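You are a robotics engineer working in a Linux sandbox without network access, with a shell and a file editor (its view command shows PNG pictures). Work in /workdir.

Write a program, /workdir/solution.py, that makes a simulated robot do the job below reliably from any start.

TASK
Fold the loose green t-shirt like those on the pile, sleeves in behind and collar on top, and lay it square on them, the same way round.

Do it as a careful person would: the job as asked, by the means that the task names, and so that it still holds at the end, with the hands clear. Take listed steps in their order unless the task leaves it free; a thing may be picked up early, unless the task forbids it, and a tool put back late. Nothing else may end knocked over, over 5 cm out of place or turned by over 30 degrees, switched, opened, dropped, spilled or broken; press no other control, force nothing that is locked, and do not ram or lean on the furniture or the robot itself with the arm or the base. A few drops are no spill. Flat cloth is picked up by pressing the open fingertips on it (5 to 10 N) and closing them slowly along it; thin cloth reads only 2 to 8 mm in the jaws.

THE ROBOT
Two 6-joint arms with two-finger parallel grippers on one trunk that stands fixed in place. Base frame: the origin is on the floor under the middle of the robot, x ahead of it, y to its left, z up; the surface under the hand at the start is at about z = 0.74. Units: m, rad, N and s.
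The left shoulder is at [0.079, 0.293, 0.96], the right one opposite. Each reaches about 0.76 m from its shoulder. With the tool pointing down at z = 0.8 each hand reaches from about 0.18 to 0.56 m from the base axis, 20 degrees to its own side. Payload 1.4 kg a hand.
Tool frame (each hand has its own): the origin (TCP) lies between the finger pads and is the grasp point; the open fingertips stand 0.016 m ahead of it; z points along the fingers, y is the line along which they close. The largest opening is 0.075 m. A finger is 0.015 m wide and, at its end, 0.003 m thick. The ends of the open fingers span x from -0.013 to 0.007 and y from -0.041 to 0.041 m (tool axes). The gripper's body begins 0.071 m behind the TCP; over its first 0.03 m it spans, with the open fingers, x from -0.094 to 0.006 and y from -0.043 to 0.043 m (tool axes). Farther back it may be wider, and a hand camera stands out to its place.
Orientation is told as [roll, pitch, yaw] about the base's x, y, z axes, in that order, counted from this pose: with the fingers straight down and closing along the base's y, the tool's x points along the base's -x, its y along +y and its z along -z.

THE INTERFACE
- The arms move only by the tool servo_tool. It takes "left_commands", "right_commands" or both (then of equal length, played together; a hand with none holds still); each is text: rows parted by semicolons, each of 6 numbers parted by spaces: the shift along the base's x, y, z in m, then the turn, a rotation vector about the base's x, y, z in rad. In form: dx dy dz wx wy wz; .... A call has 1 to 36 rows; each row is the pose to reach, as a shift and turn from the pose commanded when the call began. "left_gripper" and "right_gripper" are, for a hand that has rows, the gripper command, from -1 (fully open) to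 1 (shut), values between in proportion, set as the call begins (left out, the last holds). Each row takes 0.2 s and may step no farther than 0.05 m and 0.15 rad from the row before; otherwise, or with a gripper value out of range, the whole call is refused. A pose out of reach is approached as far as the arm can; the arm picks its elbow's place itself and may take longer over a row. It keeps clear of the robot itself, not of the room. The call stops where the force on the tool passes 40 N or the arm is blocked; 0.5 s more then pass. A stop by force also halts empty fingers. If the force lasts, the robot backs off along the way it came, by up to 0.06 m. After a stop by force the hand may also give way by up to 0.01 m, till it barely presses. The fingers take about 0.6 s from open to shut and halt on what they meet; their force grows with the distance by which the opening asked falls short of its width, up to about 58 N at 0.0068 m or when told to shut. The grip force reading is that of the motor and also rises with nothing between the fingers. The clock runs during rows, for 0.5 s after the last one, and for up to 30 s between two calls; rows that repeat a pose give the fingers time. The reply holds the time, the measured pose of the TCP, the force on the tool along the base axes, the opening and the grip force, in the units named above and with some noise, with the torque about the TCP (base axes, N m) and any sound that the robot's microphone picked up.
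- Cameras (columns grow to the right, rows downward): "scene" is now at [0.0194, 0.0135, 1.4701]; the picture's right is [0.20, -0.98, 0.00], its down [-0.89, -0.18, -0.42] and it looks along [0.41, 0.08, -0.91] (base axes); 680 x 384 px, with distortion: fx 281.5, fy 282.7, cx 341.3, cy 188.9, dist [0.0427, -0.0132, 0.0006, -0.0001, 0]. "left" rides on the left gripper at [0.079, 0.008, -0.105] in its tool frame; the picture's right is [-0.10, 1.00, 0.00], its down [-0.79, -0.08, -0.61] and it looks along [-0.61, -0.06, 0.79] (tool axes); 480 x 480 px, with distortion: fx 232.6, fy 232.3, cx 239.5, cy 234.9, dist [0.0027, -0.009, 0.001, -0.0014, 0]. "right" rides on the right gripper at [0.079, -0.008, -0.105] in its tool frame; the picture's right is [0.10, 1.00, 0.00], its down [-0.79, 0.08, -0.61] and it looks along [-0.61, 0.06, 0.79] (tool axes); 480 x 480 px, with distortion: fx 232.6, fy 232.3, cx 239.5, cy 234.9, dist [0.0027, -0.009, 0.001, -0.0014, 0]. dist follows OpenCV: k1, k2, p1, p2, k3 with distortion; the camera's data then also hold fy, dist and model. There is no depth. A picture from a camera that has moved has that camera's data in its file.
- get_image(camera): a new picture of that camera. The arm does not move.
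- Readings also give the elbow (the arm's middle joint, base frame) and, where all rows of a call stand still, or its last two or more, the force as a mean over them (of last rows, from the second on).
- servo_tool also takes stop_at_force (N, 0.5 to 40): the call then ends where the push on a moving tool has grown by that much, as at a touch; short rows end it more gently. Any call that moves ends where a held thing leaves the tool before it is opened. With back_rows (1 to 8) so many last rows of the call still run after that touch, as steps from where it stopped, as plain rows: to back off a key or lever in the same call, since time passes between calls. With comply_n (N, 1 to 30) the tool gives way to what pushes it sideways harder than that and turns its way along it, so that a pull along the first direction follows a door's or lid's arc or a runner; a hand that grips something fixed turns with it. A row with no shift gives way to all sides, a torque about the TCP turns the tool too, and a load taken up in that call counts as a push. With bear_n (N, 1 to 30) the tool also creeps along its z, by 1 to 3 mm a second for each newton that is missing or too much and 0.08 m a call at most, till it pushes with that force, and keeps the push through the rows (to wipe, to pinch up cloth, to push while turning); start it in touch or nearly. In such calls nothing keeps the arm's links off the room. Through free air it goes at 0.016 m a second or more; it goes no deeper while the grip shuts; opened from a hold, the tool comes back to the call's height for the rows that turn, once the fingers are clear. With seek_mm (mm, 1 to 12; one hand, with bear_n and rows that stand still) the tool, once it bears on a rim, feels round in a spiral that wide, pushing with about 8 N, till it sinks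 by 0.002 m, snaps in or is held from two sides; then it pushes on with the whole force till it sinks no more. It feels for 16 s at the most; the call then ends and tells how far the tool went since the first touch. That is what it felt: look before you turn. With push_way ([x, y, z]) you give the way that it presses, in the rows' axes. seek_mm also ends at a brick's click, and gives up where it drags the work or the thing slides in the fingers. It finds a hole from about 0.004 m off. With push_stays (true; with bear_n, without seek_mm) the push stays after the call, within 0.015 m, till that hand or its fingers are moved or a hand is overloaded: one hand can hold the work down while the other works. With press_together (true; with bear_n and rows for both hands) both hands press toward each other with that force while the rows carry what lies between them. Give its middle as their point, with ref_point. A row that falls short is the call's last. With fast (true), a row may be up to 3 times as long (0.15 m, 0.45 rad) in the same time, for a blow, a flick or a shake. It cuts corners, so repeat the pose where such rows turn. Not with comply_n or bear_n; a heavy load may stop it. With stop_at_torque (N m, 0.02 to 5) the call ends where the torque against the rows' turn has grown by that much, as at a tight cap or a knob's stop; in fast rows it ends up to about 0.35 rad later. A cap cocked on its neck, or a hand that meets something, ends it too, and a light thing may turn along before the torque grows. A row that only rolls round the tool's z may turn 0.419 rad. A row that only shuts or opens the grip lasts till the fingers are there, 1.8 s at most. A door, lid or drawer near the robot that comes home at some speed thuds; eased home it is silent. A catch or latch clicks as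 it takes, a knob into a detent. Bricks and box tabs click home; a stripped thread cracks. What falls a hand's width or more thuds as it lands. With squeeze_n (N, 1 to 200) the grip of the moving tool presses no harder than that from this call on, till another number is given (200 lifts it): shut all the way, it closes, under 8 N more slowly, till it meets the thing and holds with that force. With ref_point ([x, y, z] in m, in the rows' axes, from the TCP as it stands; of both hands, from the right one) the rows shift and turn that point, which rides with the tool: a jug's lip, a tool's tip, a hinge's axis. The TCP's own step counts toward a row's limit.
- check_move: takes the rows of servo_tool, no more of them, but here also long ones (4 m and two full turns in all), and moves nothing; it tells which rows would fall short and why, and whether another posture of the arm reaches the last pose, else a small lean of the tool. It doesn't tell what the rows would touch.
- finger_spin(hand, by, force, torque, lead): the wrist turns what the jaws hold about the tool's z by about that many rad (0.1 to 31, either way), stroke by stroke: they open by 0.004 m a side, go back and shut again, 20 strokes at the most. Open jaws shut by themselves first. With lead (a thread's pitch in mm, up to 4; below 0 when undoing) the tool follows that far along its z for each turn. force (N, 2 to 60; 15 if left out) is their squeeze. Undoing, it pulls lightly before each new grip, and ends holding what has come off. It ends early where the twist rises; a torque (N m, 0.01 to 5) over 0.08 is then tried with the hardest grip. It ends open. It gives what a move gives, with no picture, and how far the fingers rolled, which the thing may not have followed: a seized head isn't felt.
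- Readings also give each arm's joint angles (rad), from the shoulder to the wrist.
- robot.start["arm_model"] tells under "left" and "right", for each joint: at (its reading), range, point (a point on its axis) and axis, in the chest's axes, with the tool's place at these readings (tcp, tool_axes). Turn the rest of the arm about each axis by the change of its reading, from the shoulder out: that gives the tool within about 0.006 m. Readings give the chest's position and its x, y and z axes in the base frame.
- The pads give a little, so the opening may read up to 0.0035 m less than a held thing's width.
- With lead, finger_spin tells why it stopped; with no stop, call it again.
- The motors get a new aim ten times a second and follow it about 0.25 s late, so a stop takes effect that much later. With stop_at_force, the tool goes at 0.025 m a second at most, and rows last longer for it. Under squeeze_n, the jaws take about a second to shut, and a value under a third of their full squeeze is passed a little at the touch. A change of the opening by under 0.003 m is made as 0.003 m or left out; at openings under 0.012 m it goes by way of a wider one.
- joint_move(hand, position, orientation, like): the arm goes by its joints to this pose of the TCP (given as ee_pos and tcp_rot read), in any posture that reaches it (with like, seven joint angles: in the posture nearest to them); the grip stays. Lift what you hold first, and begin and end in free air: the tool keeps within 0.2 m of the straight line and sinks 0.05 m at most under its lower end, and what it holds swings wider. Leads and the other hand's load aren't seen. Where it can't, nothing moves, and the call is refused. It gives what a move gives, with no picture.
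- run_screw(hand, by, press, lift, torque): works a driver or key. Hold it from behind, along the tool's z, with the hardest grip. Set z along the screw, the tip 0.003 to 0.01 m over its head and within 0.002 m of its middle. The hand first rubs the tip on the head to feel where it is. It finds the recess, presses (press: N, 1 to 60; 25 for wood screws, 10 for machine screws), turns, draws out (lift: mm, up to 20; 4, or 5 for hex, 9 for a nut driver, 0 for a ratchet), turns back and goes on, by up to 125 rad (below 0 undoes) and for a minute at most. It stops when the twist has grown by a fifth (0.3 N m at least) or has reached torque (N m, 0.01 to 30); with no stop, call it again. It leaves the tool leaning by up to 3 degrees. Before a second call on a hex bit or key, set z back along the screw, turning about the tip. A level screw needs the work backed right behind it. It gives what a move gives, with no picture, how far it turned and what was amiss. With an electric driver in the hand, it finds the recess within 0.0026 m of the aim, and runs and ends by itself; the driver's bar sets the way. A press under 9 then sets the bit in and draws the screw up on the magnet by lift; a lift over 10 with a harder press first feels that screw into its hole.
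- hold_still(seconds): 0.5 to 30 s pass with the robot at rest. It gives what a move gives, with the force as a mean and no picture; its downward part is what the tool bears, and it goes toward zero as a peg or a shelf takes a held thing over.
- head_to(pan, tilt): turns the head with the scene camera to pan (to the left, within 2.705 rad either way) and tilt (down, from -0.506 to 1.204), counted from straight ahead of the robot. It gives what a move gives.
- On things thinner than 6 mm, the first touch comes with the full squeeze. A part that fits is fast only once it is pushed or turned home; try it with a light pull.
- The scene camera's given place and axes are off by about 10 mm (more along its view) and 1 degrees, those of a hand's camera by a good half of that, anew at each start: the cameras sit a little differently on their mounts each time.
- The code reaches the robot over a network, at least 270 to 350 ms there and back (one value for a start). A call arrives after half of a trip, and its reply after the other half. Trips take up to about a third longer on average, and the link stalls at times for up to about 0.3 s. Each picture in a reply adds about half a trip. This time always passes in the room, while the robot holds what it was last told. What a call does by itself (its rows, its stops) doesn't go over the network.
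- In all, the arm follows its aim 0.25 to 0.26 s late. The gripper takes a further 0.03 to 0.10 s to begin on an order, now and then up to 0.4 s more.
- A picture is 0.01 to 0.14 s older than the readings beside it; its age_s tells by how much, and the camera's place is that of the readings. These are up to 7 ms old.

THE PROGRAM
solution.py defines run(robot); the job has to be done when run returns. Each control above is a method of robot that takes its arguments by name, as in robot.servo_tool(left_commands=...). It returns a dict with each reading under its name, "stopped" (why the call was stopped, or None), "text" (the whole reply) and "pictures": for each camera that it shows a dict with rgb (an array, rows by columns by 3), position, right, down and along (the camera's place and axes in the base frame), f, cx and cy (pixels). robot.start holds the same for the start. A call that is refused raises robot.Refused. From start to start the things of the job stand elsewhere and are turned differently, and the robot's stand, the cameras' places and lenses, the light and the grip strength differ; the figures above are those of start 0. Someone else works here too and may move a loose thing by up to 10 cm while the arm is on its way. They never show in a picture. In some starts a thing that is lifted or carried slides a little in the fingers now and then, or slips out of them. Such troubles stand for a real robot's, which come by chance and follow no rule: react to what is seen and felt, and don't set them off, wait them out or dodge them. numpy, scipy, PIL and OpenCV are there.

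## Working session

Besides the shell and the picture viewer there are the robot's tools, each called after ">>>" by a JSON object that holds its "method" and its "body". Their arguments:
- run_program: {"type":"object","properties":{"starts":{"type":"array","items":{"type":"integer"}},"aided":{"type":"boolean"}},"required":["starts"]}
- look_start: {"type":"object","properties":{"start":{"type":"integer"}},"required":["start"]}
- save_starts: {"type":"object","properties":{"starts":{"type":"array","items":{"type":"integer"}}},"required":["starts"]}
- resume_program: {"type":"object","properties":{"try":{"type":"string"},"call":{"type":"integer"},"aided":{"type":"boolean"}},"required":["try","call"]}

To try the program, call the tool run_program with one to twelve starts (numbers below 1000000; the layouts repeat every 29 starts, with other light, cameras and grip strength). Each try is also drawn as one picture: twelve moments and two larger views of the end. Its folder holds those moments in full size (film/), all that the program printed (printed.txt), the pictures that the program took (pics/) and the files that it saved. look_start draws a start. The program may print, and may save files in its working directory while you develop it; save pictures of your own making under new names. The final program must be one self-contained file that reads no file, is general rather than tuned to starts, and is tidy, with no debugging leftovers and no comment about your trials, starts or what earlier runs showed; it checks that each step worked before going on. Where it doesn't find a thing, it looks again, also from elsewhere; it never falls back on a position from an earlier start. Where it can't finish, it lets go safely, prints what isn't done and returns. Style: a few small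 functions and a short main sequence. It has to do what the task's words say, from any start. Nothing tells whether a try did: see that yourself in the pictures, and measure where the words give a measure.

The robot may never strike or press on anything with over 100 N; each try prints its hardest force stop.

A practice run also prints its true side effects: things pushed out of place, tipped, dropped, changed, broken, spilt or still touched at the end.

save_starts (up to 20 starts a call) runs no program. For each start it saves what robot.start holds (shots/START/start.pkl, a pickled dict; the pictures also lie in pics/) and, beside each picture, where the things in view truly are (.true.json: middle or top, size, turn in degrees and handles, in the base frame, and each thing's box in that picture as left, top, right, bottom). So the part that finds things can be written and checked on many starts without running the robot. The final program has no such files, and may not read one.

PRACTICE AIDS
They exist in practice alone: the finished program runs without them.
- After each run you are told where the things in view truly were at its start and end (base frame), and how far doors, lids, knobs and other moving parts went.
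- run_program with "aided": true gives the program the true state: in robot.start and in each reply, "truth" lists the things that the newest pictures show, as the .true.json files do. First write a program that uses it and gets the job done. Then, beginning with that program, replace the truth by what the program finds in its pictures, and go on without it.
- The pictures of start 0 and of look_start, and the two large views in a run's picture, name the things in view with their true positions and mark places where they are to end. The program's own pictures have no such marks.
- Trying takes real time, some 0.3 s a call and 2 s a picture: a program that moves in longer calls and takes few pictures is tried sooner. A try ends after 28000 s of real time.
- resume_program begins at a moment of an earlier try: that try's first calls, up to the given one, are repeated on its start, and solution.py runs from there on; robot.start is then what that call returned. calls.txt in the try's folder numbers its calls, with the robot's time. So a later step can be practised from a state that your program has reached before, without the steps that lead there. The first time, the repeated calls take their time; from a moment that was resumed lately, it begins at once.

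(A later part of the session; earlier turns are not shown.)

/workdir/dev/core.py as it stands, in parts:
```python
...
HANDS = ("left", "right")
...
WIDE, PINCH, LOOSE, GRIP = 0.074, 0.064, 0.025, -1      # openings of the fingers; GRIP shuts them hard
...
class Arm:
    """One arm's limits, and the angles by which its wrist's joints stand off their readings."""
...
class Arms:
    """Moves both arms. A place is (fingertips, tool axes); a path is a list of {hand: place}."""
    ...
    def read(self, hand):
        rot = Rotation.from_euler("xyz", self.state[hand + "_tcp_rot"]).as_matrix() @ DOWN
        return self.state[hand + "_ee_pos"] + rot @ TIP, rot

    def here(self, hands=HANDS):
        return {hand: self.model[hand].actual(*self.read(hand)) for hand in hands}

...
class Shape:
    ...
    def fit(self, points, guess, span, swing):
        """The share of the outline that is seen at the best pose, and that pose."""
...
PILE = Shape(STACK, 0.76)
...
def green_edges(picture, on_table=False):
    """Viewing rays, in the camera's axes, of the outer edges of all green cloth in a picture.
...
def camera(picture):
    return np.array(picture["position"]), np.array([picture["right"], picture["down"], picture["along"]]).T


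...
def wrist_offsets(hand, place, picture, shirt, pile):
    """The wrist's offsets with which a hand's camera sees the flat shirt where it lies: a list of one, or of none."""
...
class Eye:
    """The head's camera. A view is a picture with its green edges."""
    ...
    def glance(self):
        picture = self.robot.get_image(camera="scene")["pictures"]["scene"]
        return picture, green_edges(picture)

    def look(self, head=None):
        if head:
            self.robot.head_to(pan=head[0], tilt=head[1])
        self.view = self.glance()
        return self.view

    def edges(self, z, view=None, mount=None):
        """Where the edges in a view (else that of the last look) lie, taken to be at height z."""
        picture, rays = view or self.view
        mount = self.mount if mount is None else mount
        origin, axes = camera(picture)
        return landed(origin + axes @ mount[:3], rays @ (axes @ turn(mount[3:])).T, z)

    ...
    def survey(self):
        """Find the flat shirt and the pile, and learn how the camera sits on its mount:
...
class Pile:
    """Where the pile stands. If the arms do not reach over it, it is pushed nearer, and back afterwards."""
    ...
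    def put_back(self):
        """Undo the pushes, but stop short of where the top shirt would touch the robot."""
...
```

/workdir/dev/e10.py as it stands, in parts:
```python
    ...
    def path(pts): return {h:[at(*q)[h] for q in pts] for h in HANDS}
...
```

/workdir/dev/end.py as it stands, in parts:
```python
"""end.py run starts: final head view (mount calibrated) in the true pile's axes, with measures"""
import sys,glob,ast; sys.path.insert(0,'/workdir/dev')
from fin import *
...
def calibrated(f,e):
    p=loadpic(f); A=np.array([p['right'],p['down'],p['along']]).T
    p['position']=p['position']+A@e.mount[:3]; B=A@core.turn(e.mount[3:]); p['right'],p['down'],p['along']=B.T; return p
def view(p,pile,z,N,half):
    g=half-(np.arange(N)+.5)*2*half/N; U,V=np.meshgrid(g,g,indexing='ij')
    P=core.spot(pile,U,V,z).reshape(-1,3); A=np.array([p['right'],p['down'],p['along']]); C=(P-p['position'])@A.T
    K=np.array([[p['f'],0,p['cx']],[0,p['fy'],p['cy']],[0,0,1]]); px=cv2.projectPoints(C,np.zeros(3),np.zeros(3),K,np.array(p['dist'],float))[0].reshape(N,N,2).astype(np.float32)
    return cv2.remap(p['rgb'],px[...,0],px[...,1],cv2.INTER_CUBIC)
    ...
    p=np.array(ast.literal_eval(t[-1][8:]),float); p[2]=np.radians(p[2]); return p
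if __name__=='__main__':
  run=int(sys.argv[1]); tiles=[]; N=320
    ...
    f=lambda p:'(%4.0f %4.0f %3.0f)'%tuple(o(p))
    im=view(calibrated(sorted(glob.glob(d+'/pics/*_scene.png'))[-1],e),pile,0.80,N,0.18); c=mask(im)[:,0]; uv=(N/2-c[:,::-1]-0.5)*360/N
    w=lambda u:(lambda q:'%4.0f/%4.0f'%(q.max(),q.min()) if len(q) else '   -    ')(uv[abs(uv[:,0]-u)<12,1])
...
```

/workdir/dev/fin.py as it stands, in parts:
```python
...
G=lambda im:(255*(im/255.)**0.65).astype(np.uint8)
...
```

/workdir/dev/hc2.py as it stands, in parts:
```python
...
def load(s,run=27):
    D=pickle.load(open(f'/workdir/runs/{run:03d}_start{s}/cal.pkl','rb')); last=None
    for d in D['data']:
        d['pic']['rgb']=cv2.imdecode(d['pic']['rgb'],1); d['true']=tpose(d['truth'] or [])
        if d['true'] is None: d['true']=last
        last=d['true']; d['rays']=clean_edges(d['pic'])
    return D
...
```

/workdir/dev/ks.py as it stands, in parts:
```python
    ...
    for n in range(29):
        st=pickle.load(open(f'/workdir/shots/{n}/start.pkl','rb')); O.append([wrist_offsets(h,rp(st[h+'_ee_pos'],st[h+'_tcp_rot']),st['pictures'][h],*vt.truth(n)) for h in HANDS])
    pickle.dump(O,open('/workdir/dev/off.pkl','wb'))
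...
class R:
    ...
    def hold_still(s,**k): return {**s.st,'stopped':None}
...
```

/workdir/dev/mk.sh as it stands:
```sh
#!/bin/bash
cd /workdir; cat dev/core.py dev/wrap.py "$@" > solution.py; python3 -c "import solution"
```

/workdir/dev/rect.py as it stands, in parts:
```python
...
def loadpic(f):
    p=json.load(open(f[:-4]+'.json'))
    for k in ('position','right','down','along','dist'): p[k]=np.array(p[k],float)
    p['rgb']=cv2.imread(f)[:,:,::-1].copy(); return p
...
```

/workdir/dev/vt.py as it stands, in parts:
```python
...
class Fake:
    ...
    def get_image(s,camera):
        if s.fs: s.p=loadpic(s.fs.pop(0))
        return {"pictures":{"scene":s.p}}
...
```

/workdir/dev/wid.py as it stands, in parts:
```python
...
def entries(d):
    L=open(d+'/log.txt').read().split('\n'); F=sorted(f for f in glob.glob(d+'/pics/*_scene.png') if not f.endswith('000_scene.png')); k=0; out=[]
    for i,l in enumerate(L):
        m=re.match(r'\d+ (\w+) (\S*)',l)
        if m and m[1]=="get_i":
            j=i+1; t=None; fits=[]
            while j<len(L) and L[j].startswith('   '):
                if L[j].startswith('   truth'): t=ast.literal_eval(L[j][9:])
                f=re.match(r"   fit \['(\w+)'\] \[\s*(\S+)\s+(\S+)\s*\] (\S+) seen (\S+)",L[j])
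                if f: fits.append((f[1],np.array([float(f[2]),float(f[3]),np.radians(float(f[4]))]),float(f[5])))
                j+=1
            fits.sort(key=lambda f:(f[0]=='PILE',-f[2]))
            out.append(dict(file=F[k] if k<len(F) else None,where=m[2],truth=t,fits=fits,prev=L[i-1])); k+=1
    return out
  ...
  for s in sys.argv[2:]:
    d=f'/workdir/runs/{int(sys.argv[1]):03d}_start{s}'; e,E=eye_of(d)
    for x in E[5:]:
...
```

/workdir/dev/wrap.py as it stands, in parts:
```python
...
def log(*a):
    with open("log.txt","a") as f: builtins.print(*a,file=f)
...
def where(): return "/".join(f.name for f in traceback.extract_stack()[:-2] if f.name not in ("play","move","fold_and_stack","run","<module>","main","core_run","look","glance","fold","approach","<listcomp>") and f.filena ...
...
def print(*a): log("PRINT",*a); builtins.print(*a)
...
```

```bash
cd /workdir/dev; cat > pb.py <<'EOF'
"""pb.py run starts: last five head views around the pile, with the PILE fit"""
import sys,glob; sys.path.insert(0,'/workdir/dev')
from end import *
def eye(d):
    F=sorted(f for f in glob.glob(d+'/pics/*_scene.png') if not f.endswith('000_scene.png')); e=core.Eye(vt.Fake(F[:5])); r=e.survey(); return e,F,r
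if __name__=='__main__':
  rows=[]
  for s in sys.argv[2:]:
    d=f'/workdir/runs/{int(sys.argv[1]):03d}_start{s}'; e,F,(sh,pl)=eye(d); tiles=[]; print(s,'survey',pl.round(3))
    for f in (F[-6],F[-5],F[-2],F[-1]):
        p=loadpic(f); seen,q=core.PILE.fit(e.edges(core.PILE.z,(p,core.green_edges(p))),pl+[0,0.08,0],0.2,0.6); print(f[-13:],q[:2].round(3),np.degrees(q[2]).round(1),round(seen,2))
        im=G(view(calibrated(f,e),q,0.76,320,0.2)); P=core.PILE.points
        for u,v in P[::5]: cv2.circle(im,(int(160-v*800),int(160-u*800)),1,(255,0,0),-1)
        tiles.append(im)
    rows.append(np.hstack(tiles))
  cv2.imwrite('m.png',np.vstack(rows)[:,:,::-1])
EOF
python3 pb.py 49 163 168 158
```

```text
163 survey [ 0.295 -0.427  0.383]
078_scene.png [ 0.29 -0.35] 7.7 0.85
080_scene.png [ 0.29 -0.35] 7.5 0.85
094_scene.png [ 0.306 -0.36 ] 5.7 0.98
101_scene.png [ 0.325 -0.468] 24.3 0.83
168 survey [ 0.459 -0.434  0.182]
080_scene.png [ 0.424 -0.323] 7.5 1.0
082_scene.png [ 0.424 -0.323] 7.6 1.0
096_scene.png [ 0.432 -0.331] 9.3 0.94
103_scene.png [ 0.465 -0.449] 8.9 0.73
158 survey [ 0.291 -0.448 -0.02 ]
078_scene.png [ 0.312 -0.379] -0.4 1.0
080_scene.png [ 0.312 -0.379] -0.4 1.0
094_scene.png [ 0.319 -0.382] 1.9 0.96
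101_scene.png [ 0.321 -0.459] 1.9 0.95
```

View /workdir/dev/m.png

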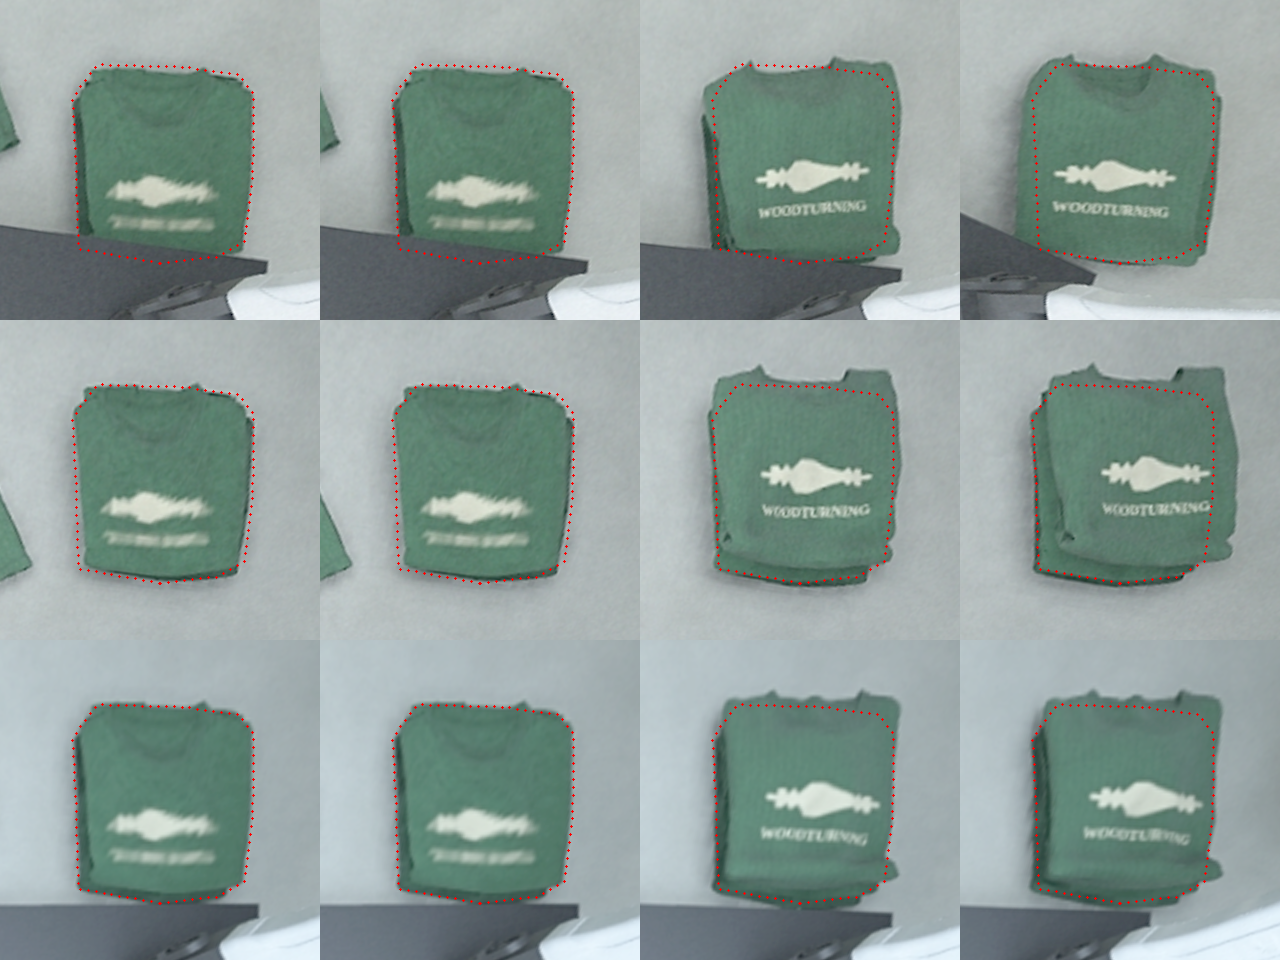

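```bash
cd /workdir/dev; cat mkres.py; echo -----; cat states.py | cut -c1-220 | head -20; echo ----; grep -h -A12 "put_back" ../runs/048_start1{29,30,45,49,51,53}/log.txt | grep -v truth | cut -c1-200 | head -90
```

```text
"""mkres.py runs...: states at the moment before the pick-up -> states.py"""
import sys,re,glob,numpy as np; sys.path.insert(0,'/workdir/dev'); import wid
S={}
for d in sorted(sum([glob.glob(f'/workdir/runs/{int(r):03d}_*') for r in sys.argv[1:]],[])):
    L=open(d+'/log.txt').read().split('\n'); i=[k for k,l in enumerate(L) if 'pick_up/hover' in l][0]
    w=[l for l in L[:i] if ' servo' in l][-1]; n=int(w.split()[0]); t=float(re.search(r't=(\S+)',w)[1])
    m=[m for m in [re.match(r"   fit \['PILE'\] \[\s*(\S+)\s+(\S+)\s*\] (\S+) seen (\S+)",l) for l in L[:i]] if m][-1]
    o=np.radians(np.array(re.findall(r'-?\d+\.\d*',[l for l in L if 'offsets' in l][0]),float)).round(5).tolist()
    e,_=wid.eye_of(d); tip=np.array(re.search(r'l n\d+ \[([^\]]*)\]',w)[1].split(),float)
    S[d.split('/')[-1]]=(t,tip.tolist(),o,e.mount.round(5).tolist(),[float(m[1]),float(m[2]),round(float(np.radians(float(m[3]))),4)]); print(d.split('/')[-1],n,t)
open('/workdir/dev/states.py','w').write('STATES='+repr(S)+'''
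def resumed(robot):
    arms,eye=Arms(robot),Eye(robot)
    name=min(STATES,key=lambda k:abs(STATES[k][0]-robot.start["time_s"])+50*np.linalg.norm(arms.read("left")[0]-STATES[k][1])); t,_,o,m,p=STATES[name]; log("resumed",name); log("   offsets",np.degrees(o).round(1).tolist()); log("   mount",m)
    arms.model={"left":Arm("left",o[:3]),"right":Arm("right",o[3:])}; eye.mount=np.array(m); pile=Pile(arms,eye,np.array(p))
    eye.look(); pile.find(); _,pose=eye.find_shirt([STRIP])
    pick_up(arms,eye,pose)
    try: lay_on_pile(arms,eye,pile)
    except Trouble as e: log("PRINT",e)
    after(arms,eye,pile)
def after(*a): pass
core_run=resumed
''')
-----
STATES={'041_start119': (142.1, [0.275, 0.535, 0.917], [-0.02269, 0.01571, -0.05585, 0.04014, 0.00175, -0.00175], [-0.00222, -0.01116, 0.01626, -0.00996, 0.01965, -0.0154], [0.4165, -0.3439, 0.0297]), '041_start129': (16
def resumed(robot):
    arms,eye=Arms(robot),Eye(robot)
    name=min(STATES,key=lambda k:abs(STATES[k][0]-robot.start["time_s"])+50*np.linalg.norm(arms.read("left")[0]-STATES[k][1])); t,_,o,m,p=STATES[name]; log("resumed",name); log("   offsets",np.degrees(o).round(1).tolist(
    arms.model={"left":Arm("left",o[:3]),"right":Arm("right",o[3:])}; eye.mount=np.array(m); pile=Pile(arms,eye,np.array(p))
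    eye.look(); pile.find(); _,pose=eye.find_shirt([STRIP])
    pick_up(arms,eye,pose)
    try: lay_on_pile(arms,eye,pile)
    except Trouble as e: log("PRINT",e)
    after(arms,eye,pile)
def after(*a): pass
core_run=resumed
----
77 servo put_back/push t=205.4  | r n25 [ 0.324 -0.275  0.783] e[-3  2  2] w[0 1 0] F[-0.4, 0.5, 1.7] gap 0.0749
78 servo put_back/push t=209.1  | r n14 [ 0.319 -0.35   0.747] e[ 0  1 -3] w[0 0 0] F[1.9, 1.5, -1.0] gap 0.0749
79 servo put_back/push t=211.3  | r n7 [ 0.319 -0.324  0.899] e[ 0 -1 -1] w[0 0 0] F[-0.5, 0.2, 0.3] gap 0.0749
80 servo put_back/push/withdraw t=216.7  | l n22 [0.27  0.563 0.922] e[ 0 -1  1] w[0 0 0] F[-1.8, -2.8, -0.7] gap 0.0262 | r n22 [ 0.264 -0.605  0.954] e[2 0 3] w[0 0 0] F[-1.8, 2.9, -1.6] gap 0.0749
81 get_i put_back/push t=None 
   pile [0.309, -0.455, -1.0]
   fit ['PILE'] [ 0.3117 -0.461 ] -0.6 seen 0.93
--
78 servo put_back/push t=222.7  | r n24 [ 0.36  -0.227  0.781] e[-1  0  2] w[ 0 -1  0] F[0.0, 0.1, -0.4] gap 0.0742
79 servo put_back/push t=228.7  | r n25 [ 0.372 -0.442  0.748] e[ 1  2 -3] w[0 0 0] F[-1.6, 2.2, 1.0] gap 0.0742
80 servo put_back/push t=231.0  | r n7 [ 0.378 -0.416  0.899] e[ 1 -2 -1] w[0 0 0] F[-1.4, -0.8, -0.2] gap 0.0742
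81 servo put_back/push/withdraw t=236.1  | l n21 [0.271 0.547 0.92 ] e[-1 -1  0] w[0 0 0] F[-1.5, -2.4, -1.7] gap 0.0263 | r n21 [ 0.25  -0.626  0.953] e[0 0 3] w[0 1 0] F[1.4, -2.3, 0.8] gap 0.0742
82 get_i put_back/push t=None 
   pile [0.342, -0.544, -11.0]
   fit ['PILE'] [ 0.3493 -0.5524] -5.3 seen 0.82
--
76 servo put_back/push t=199.4  | r n25 [ 0.295 -0.227  0.783] e[0 0 1] w[0 0 0] F[0.1, 0.6, 1.7] gap 0.0746
77 servo put_back/push t=203.1  | r n14 [ 0.293 -0.312  0.748] e[ 0  3 -2] w[0 0 0] F[1.4, 2.1, -1.1] gap 0.0746
78 servo put_back/push t=205.3  | r n7 [ 0.293 -0.288  0.899] e[ 2 -1 -1] w[0 0 1] F[-0.6, 0.6, -1.8] gap 0.0746
79 servo put_back/push/withdraw t=210.8  | l n23 [0.266 0.547 0.921] e[-1 -2  1] w[0 0 0] F[-0.9, -1.2, 1.0] gap 0.0265 | r n23 [ 0.262 -0.605  0.954] e[ 0 -3  3] w[0 0 0] F[-1.7, 1.3, -1.1] gap 0.074
80 get_i put_back/push t=None 
   pile [0.296, -0.414, 5.0]
   fit ['PILE'] [ 0.3091 -0.4232] 4.4 seen 0.86
--
76 servo put_back/push t=211.6  | r n25 [ 0.393 -0.196  0.78 ] e[0 1 2] w[0 0 0] F[-0.7, -0.4, 1.0] gap 0.0746
77 servo put_back/push t=217.1  | r n23 [ 0.379 -0.377  0.743] e[-2  3 -3] w[1 1 0] F[0.7, 0.3, -0.6] gap 0.0746
78 servo put_back/push t=219.4  | r n7 [ 0.373 -0.356  0.898] e[ 3 -4  2] w[-1 -1  0] F[-0.5, 0.2, -0.5] gap 0.0746
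79 servo put_back/push/withdraw t=225.2  | l n25 [0.269 0.543 0.921] e[0 0 1] w[0 0 0] F[0.0, -0.4, 0.0] gap 0.026 | r n25 [ 0.255 -0.616  0.948] e[-2  2 -2] w[-1  0  0] F[-2.1, 3.6, -0.7] gap 0.0746
80 get_i put_back/push t=None 
   pile [0.45, -0.466, 17.0]
   fit ['PILE'] [ 0.4569 -0.4681] 20.1 seen 0.71
--
76 servo put_back/push t=198.2  | r n27 [ 0.301 -0.25   0.781] e[-1  1  0] w[0 0 0] F[-0.6, 0.1, 0.5] gap 0.0742
77 servo put_back/push t=201.5  | r n12 [ 0.305 -0.319  0.746] e[-1  0 -1] w[0 0 0] F[0.7, 2.1, -0.9] gap 0.0742
78 servo put_back/push t=203.8  | r n7 [ 0.295 -0.296  0.897] e[ 2  0 -1] w[0 0 0] F[-0.9, 0.5, -0.5] gap 0.0742
79 servo put_back/push/withdraw t=209.8  | l n26 [0.268 0.548 0.921] e[ 0 -2  0] w[0 0 1] F[-0.8, -0.7, -0.1] gap 0.0262 | r n26 [ 0.261 -0.596  0.954] e[ 1 -1  2] w[0 0 0] F[-0.8, 2.4, -1.8] gap 0.07
80 get_i put_back/push t=None 
   pile [0.379, -0.397, 28.0]
   fit ['PILE'] [ 0.3867 -0.4074] 31.0 seen 0.88
--
76 servo put_back/push t=206.4  | r n27 [ 0.332 -0.235  0.779] e[-1  1  0] w[0 0 0] F[0.1, -0.7, 0.4] gap 0.0741
77 servo put_back/push t=210.1  | r n14 [ 0.332 -0.334  0.749] e[-5  0 -2] w[0 0 0] F[0.5, 0.7, -1.3] gap 0.0741
78 servo put_back/push t=212.3  | r n7 [ 0.324 -0.309  0.901] e[ 2 -2  1] w[0 0 0] F[-0.7, 0.4, -0.8] gap 0.0741
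79 servo put_back/push/withdraw t=218.6  | l n26 [0.268 0.558 0.921] e[-1 -1  0] w[0 0 1] F[-1.0, -1.2, 0.0] gap 0.0267 | r n26 [ 0.254 -0.626  0.951] e[0 0 1] w[0 0 0] F[-2.6, 4.0, -1.3] gap 0.0741
80 get_i put_back/push t=None 
   pile [0.418, -0.407, 29.0]
   fit ['PILE'] [ 0.4262 -0.4132] 29.8 seen 0.79
```

```bash
cd /workdir/dev; cat > mkres2.py <<'EOF'
"""mkres2.py dirs: states before the push back of unaided runs -> states2.py"""
import sys,glob,pickle; sys.path.insert(0,'/workdir/dev')
from pb import *
from scipy.spatial.transform import Rotation
def mount(n,h):
    st=pickle.load(open(f'/workdir/shots/{n}/start.pkl','rb')); R=Rotation.from_euler('xyz',st[h+'_tcp_rot']).as_matrix()@core.DOWN; o,A=core.camera(st['pictures'][h])
    return R.T@(o-st[h+'_ee_pos']),R.T@A
for n in (0,5,18): print(mount(n,'right')[0].round(4),mount(n,'right')[1].round(3).ravel())
S={}
for name in sys.argv[1:]:
    d='/workdir/runs/'+name; e,F,(sh,pl)=eye(d); o=[]
    for h in core.HANDS:
        m,M=mount(0,h); f=[]
        for x in sorted(glob.glob(d+f'/pics/*_{h}.png'))[1:4]:
            p=loadpic(x); c,A=core.camera(p); R=A@M.T; f+=core.wrist_offsets(h,(c-R@m+R@core.TIP,R),p,sh,pl)
        print(h,np.degrees(f).round(1).tolist()); o+=np.median(f,0).round(5).tolist()
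    fit=lambda f,g:core.PILE.fit(e.edges(core.PILE.z,(loadpic(f),core.green_edges(loadpic(f)))),g,0.2,0.6)[1]
    a=fit(F[-7],pl); b=fit(F[-6],pl+[0,0.08,0]); c=fit(F[-5],b)
    L=[l.split() for l in open(d+'/calls.txt') if l[0].isdigit()]; g=[l for l in L if l[3]=='get_image'][-2]
    S[name]=(float(g[1]),o,e.mount.round(5).tolist(),c.round(4).tolist(),(b-a).round(4).tolist()); print(name,g,S[name][3:])
open('/workdir/dev/states2.py','w').write('STATES='+repr(S)+'''
def resumed(robot):
    arms,eye=Arms(robot),Eye(robot)
    name=min(STATES,key=lambda k:abs(STATES[k][0]-robot.start["time_s"])); t,o,m,p,d=STATES[name]; log("resumed",name); log("   offsets",np.degrees(o).round(1).tolist()); log("   mount",m)
    arms.model={"left":Arm("left",o[:3]),"right":Arm("right",o[3:])}; eye.mount=np.array(m); pile=Pile(arms,eye,np.array(p)); pile.pushes=np.array(d)
    arms.gap=dict.fromkeys(HANDS,LOOSE); arms.state.update(robot.hold_still(seconds=0.5))
    eye.look(); pile.put_back()
core_run=resumed
''')
EOF
python3 mkres2.py 049_start163 049_start168
cat > slow.py <<'EOF'
_play=Arms.play
def play(self,rows,gap=None,**o):
    if "push" in where() and "withdraw" not in where() and min(r["right"][0][2] for r in rows)<0.77:
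        for k in range(0,len(rows),4):
            _play(self,rows[k:k+4],gap,**o); self.robot.get_image(camera="right"); log("   act",self.here(["right"])["right"][0].round(3))
    else: _play(self,rows,gap,**o)
Arms.play=play
EOF
./mk.sh dev/states2.py dev/slow.py
```

```text
[ 0.0796 -0.0077 -0.1054] [ 0.096 -0.788 -0.608  0.995  0.075  0.06  -0.001 -0.611  0.792]
[ 0.0788 -0.0078 -0.1055] [ 0.096 -0.786 -0.61   0.995  0.077  0.058  0.002 -0.613  0.79 ]
[ 0.0794 -0.0079 -0.1055] [ 0.099 -0.787 -0.609  0.995  0.078  0.06   0.    -0.612  0.791]
left [[0.8, -0.6, -0.3], [0.6, 0.4, -0.8], [1.8, 0.5, -2.3]]
right [[-1.6, -2.3, -0.9], [-0.8, -2.1, -0.9], [-1.2, -0.4, -0.0]]
049_start163 ['73', '203.1', 's', 'get_image'] ([0.29, -0.35, 0.1307], [-0.0049, 0.0764, -0.2488])
left [[0.9, 1.2, -6.0], [0.7, 2.0, -5.6], [0.7, 0.8, -5.2]]
right [[-0.6, -3.8, 4.0], [-0.6, -3.9, 1.7], [-1.3, -1.8, 1.5]]
049_start168 ['73', '202.2', 's', 'get_image'] ([0.4237, -0.3229, 0.1331], [-0.0355, 0.1116, -0.0513])
```

>>> {"method": "resume_program", "body": {"try": "049_start163", "call": 73, "aided": true}}

```text
start 163: the program crashed; ended at 217 s after 8 calls; force stops 0; side effects: none; picture: runs/050_start163/film.png
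truly, at the start (base frame, m): green t-shirt middle [0.457, 0.045, 0.742], its own corners (two of the hem, then the upper outer ends) [[0.193, 0.221, 0.742], [0.202, -0.144, 0.743], [0.591, -0.226, 0.743], [0.577, 0.323, 0.743]], the middle of its top edge [0.681, 0.051, 0.742], 100% lying open; folded green t-shirt middle [0.295, -0.428, 0.771], turned -68.0 degrees; folded green t-shirt middle [0.287, -0.425, 0.75], turned -71.0 degrees
truly, at the end (base frame, m): green t-shirt middle [0.286, -0.338, 0.789], its own corners (two of the hem, then the upper outer ends) [[0.363, -0.288, 0.795], [0.384, -0.351, 0.786], [0.343, -0.288, 0.804], [0.343, -0.347, 0.798]], the middle of its top edge [0.407, -0.309, 0.781], 26% lying open; folded green t-shirt middle [0.3, -0.385, 0.771], turned -79.0 degrees; folded green t-shirt middle [0.291, -0.382, 0.75], turned -81.0 degrees
Traceback (most recent call last):
  File "solution.py", line 207, in play
    reply = self.robot.servo_tool(**options)
  File "solution.py", line 732, in call
    try: rep=getattr(s.r,name)(**k)
             ~~~~~~~~~~~~~~~~~^^^^^
Refused: row 1 steps farther than a row can; nothing moved

The above exception was the direct cause of the following exception:

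Traceback (most recent call last):
  File "solution.py", line 769, in run
    try: core_run(Proxy(robot))
         ~~~~~~~~^^^^^^^^^^^^^^
  File "solution.py", line 783, in resumed
    eye.look(); pile.put_back()
                ~~~~~~~~~~~~~^^
  File "solution.py", line 664, in put_back
    self.push(home)
    ~~~~~~~~~^^^^^^
  File "solution.py", line 650, in push
    self.arms.move(shove, step=0.012, costs=LEVEL)
    ~~~~~~~~~~~~~~^^^^^^^^^^^^^^^^^^^^^^^^^^^^^^^^
  File "solution.py", line 227, in move
    self.play(rows[k:k + 36], gap, **options)
    ~~~~~~~~~^^^^^^^^^^^^^^^^^^^^^^^^^^^^^^^^
  File "solution.py", line 789, in play
    _play(self,rows[k:k+4],gap,**o); self.robot.get_image(camera="right"); log("   act",self.here(["right"])["right"][0].round(3))
    ~~~~~^^^^^^^^^^^^^^^^^^^^^^^^^^
  File "solution.py", line 209, in play
    raise Trouble(f"a move was refused ({refusal})") from refusal
<run_path>.Trouble: a move was refused (row 1 steps farther than a row can; nothing moved)
```

>>> {"method": "resume_program", "body": {"try": "049_start168", "call": 73, "aided": true}}

```text
start 168: the program ran to its end; ended at 230 s after 19 calls; force stops 0; side effects: none; picture: runs/051_start168/film.png
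truly, at the start (base frame, m): green t-shirt middle [0.516, 0.067, 0.742], its own corners (two of the hem, then the upper outer ends) [[0.235, 0.215, 0.742], [0.282, -0.147, 0.743], [0.677, -0.189, 0.743], [0.607, 0.355, 0.743]], the middle of its top edge [0.738, 0.095, 0.742], 100% lying open; folded green t-shirt middle [0.46, -0.434, 0.771], turned -80.0 degrees; folded green t-shirt middle [0.453, -0.43, 0.75], turned -83.0 degrees
truly, at the end (base frame, m): green t-shirt middle [0.465, -0.455, 0.796], its own corners (two of the hem, then the upper outer ends) [[0.549, -0.385, 0.787], [0.562, -0.459, 0.792], [0.536, -0.424, 0.79], [0.515, -0.446, 0.801]], the middle of its top edge [0.582, -0.441, 0.774], 28% lying open; folded green t-shirt middle [0.456, -0.438, 0.771], turned -82.0 degrees; folded green t-shirt middle [0.457, -0.441, 0.75], turned -83.0 degrees
```

```bash
cd /workdir; cut -c1-230 runs/050_start163/log.txt | head -40; cut -c1-230 runs/051_start168/log.txt; python3 - <<'EOF'
import cv2,glob,numpy as np
ims=[]
for d in ('050_start163','051_start168'):
    F=sorted(glob.glob(f'/workdir/runs/{d}/pics/*_right.png')); print(F)
    ims+=[cv2.resize((255*(cv2.imread(f)/255.)**0.6).astype(np.uint8),(420,420)) for f in F if not f.endswith('000_right.png')]
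while len(ims)%3: ims.append(ims[0]*0)
cv2.imwrite('/workdir/dev/m.png',np.vstack([np.hstack(ims[i:i+3]) for i in range(0,len(ims),3)]))
EOF
```

```text
start -1
resumed 049_start163
   offsets [0.8, 0.4, -0.8, -1.2, -2.1, -0.9]
   mount [0.0051, 0.00697, 0.00571, 0.01746, 0.01339, 0.01598]
1 hold_ resumed t=204.6 
2 get_i resumed t=None 
   truth {'centre': [0.288, -0.353, 0.797], 'top_z': 0.822, 'own_corners': [[0.364, -0.307, 0.799], [0.385, -0.371, 0.789], [0.345, -0.306, 0.815], [0.347, -0.365, 0.801]], 'lies_open': 0.28, 'neck': [0.406, -0.33, 0.779]}
   pile [0.286, -0.351, 7.0]
3 servo resumed/put_back/push t=209.4  | r n17 [ 0.232 -0.221  0.783] e[-1  0  0] w[0 0 0] F[-0.2, 0.8, 1.5] gap 0.075
4 servo resumed/put_back/push t=211.2  | r n4 [ 0.225 -0.204  0.768] e[-8 15 13] w[ 6  2 -1] F[-0.5, 3.2, 18.1] gap 0.075
5 get_iH resumed/put_back/push t=None 
   truth {'centre': [0.283, -0.336, 0.788], 'top_z': 0.818, 'own_corners': [[0.359, -0.286, 0.794], [0.382, -0.348, 0.787], [0.337, -0.287, 0.798], [0.342, -0.345, 0.798]], 'lies_open': 0.27, 'neck': [0.404, -0.305, 0.781]}
   pile [0.299, -0.384, 11.0]
   act [ 0.222 -0.203  0.764]
6 servo_tool REFUSED row 1 steps farther than a row can; nothing moved
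7 servo resumed/put_back/push/withdraw t=215.9  | l n15 [0.272 0.548 0.917] e[-1  0 -3] w[0 0 1] F[1.1, 0.4, -0.3] gap 0.0269 | r n15 [ 0.268 -0.637  0.938] e[  9 -15 -12] w[-4 -5  1] F[-2.0, 2.6, -1.6] gap 0.075
8 get_i resumed/put_back/push t=None 
   truth {'centre': [0.286, -0.338, 0.789], 'top_z': 0.817, 'own_corners': [[0.363, -0.288, 0.795], [0.384, -0.351, 0.786], [0.343, -0.288, 0.804], [0.343, -0.347, 0.798]], 'lies_open': 0.26, 'neck': [0.407, -0.309, 0.781]}
   pile [0.3, -0.385, 11.0]
   fit ['PILE'] [ 0.3079 -0.3809] 8.9 seen 0.78
Traceback (most recent call last):
  File "solution.py", line 207, in play
    reply = self.robot.servo_tool(**options)
  File "solution.py", line 732, in call
    try: rep=getattr(s.r,name)(**k)
             ~~~~~~~~~~~~~~~~~^^^^^
Refused: row 1 steps farther than a row can; nothing moved

The above exception was the direct cause of the following exception:

Traceback (most recent call last):
  File "solution.py", line 769, in run
    try: core_run(Proxy(robot))
         ~~~~~~~~^^^^^^^^^^^^^^
  File "solution.py", line 783, in resumed
start -1
resumed 049_start168
   offsets [0.7, 1.2, -5.6, -0.6, -3.8, 1.7]
   mount [-0.00185, 0.00169, -0.00029, 0.01367, -0.01039, 0.00064]
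1 hold_ resumed t=203.7 
2 get_i resumed t=None 
   truth {'centre': [0.427, -0.322, 0.796], 'top_z': 0.821, 'own_corners': [[0.511, -0.253, 0.787], [0.524, -0.326, 0.792], [0.498, -0.291, 0.79], [0.476, -0.313, 0.801]], 'lies_open': 0.28, 'neck': [0.544, -0.308, 0.774]}
   pile [0.42, -0.315, 7.0]
3 servo resumed/put_back/push t=210.3  | r n26 [ 0.374 -0.194  0.777] e[-2  1  0] w[0 0 0] F[-0.8, 0.2, 0.2] gap 0.0748
4 servo resumed/put_back/push t=211.9  | r n4 [ 0.376 -0.194  0.748] e[0 1 1] w[0 0 0] F[-0.9, 0.5, 0.4] gap 0.0748
5 get_iH resumed/put_back/push t=None 
   truth {'centre': [0.427, -0.322, 0.796], 'top_z': 0.821, 'own_corners': [[0.511, -0.253, 0.787], [0.524, -0.326, 0.792], [0.498, -0.291, 0.79], [0.476, -0.313, 0.801]], 'lies_open': 0.28, 'neck': [0.544, -0.308, 0.774]}
   pile [0.42, -0.315, 7.0]
   act [ 0.383 -0.195  0.752]
6 servo resumed/put_back/push t=214.0  | r n4 [ 0.386 -0.241  0.745] e[-1  0 -3] w[0 0 0] F[1.6, 2.7, -1.7] gap 0.0748
7 get_iH resumed/put_back/push t=None 
   truth {'centre': [0.432, -0.353, 0.796], 'top_z': 0.821, 'own_corners': [[0.518, -0.286, 0.787], [0.529, -0.359, 0.792], [0.504, -0.324, 0.79], [0.482, -0.345, 0.801]], 'lies_open': 0.28, 'neck': [0.55, -0.342, 0.774]}
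   pile [0.425, -0.345, 6.0]
   act [ 0.391 -0.242  0.748]
8 servo resumed/put_back/push t=216.0  | r n4 [ 0.399 -0.287  0.748] e[-1  0  0] w[0 0 0] F[2.3, 1.1, -1.2] gap 0.0748
9 get_iH resumed/put_back/push t=None 
   truth {'centre': [0.445, -0.401, 0.796], 'top_z': 0.821, 'own_corners': [[0.53, -0.333, 0.787], [0.542, -0.407, 0.792], [0.517, -0.372, 0.79], [0.495, -0.393, 0.801]], 'lies_open': 0.28, 'neck': [0.563, -0.389, 0.774]}
   pile [0.437, -0.389, 7.0]
   act [ 0.403 -0.288  0.751]
10 servo resumed/put_back/push t=218.1  | r n4 [ 0.415 -0.332  0.75 ] e[ 1 -1  1] w[0 0 0] F[0.9, 1.3, -0.9] gap 0.0748
11 get_iH resumed/put_back/push t=None 
   truth {'centre': [0.463, -0.446, 0.796], 'top_z': 0.821, 'own_corners': [[0.546, -0.376, 0.787], [0.56, -0.449, 0.792], [0.533, -0.415, 0.79], [0.512, -0.436, 0.801]], 'lies_open': 0.28, 'neck': [0.579, -0.432, 0.774]}
   pile [0.453, -0.43, 8.0]
   act [ 0.416 -0.331  0.753]
12 servo resumed/put_back/push t=219.7  | r n2 [ 0.417 -0.34   0.749] e[1 0 1] w[0 0 0] F[-2.8, 0.5, 0.2] gap 0.0748
13 get_iH resumed/put_back/push t=None 
   truth {'centre': [0.465, -0.455, 0.796], 'top_z': 0.821, 'own_corners': [[0.549, -0.385, 0.787], [0.562, -0.459, 0.792], [0.536, -0.424, 0.79], [0.515, -0.446, 0.801]], 'lies_open': 0.28, 'neck': [0.582, -0.441, 0.774]}
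   pile [0.456, -0.438, 8.0]
   act [ 0.419 -0.339  0.752]
14 servo resumed/put_back/push t=221.8  | r n4 [ 0.411 -0.31   0.827] e[ 1  0 -3] w[0 0 0] F[-0.8, 0.3, -0.6] gap 0.0748
15 get_iH resumed/put_back/push t=None 
   truth {'centre': [0.465, -0.455, 0.796], 'top_z': 0.821, 'own_corners': [[0.549, -0.385, 0.787], [0.562, -0.459, 0.792], [0.536, -0.424, 0.79], [0.515, -0.446, 0.801]], 'lies_open': 0.28, 'neck': [0.582, -0.441, 0.774]}
   pile [0.456, -0.438, 8.0]
   act [ 0.414 -0.31   0.83 ]
16 servo resumed/put_back/push t=223.6  | r n3 [ 0.41  -0.311  0.897] e[ 0 -1 -1] w[0 0 0] F[0.1, -0.2, -1.7] gap 0.0748
17 get_iH resumed/put_back/push t=None 
   truth {'centre': [0.465, -0.455, 0.796], 'top_z': 0.821, 'own_corners': [[0.549, -0.385, 0.787], [0.562, -0.459, 0.792], [0.536, -0.424, 0.79], [0.515, -0.446, 0.801]], 'lies_open': 0.28, 'neck': [0.582, -0.441, 0.774]}
   pile [0.456, -0.438, 8.0]
   act [ 0.413 -0.31   0.899]
18 servo resumed/put_back/push/withdraw t=229.5  | l n23 [0.281 0.532 0.922] e[-1 -1 -1] w[0 0 0] F[-0.9, -0.4, -0.9] gap 0.0262 | r n23 [ 0.257 -0.633  0.954] e[0 0 4] w[0 0 0] F[-2.0, 3.8, -1.2] gap 0.0748
19 get_i resumed/put_back/push t=None 
   truth {'centre': [0.465, -0.455, 0.796], 'top_z': 0.821, 'own_corners': [[0.549, -0.385, 0.787], [0.562, -0.459, 0.792], [0.536, -0.424, 0.79], [0.515, -0.446, 0.801]], 'lies_open': 0.28, 'neck': [0.582, -0.441, 0.774]}
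   pile [0.456, -0.438, 8.0]
   fit ['PILE'] [ 0.4657 -0.4463] 9.8 seen 0.72
['/workdir/runs/050_start163/pics/105_right.png']
['/workdir/runs/051_start168/pics/104_right.png', '/workdir/runs/051_start168/pics/106_right.png', '/workdir/runs/051_start168/pics/109_right.png', '/workdir/runs/051_start168/pics/111_right.png', '/workdir/runs/051_start168/pics/113_right.png', '/workdir/runs/051_start168/pics/115_right.png', '/workdir/runs/051_start168/pics/117_right.png']
```

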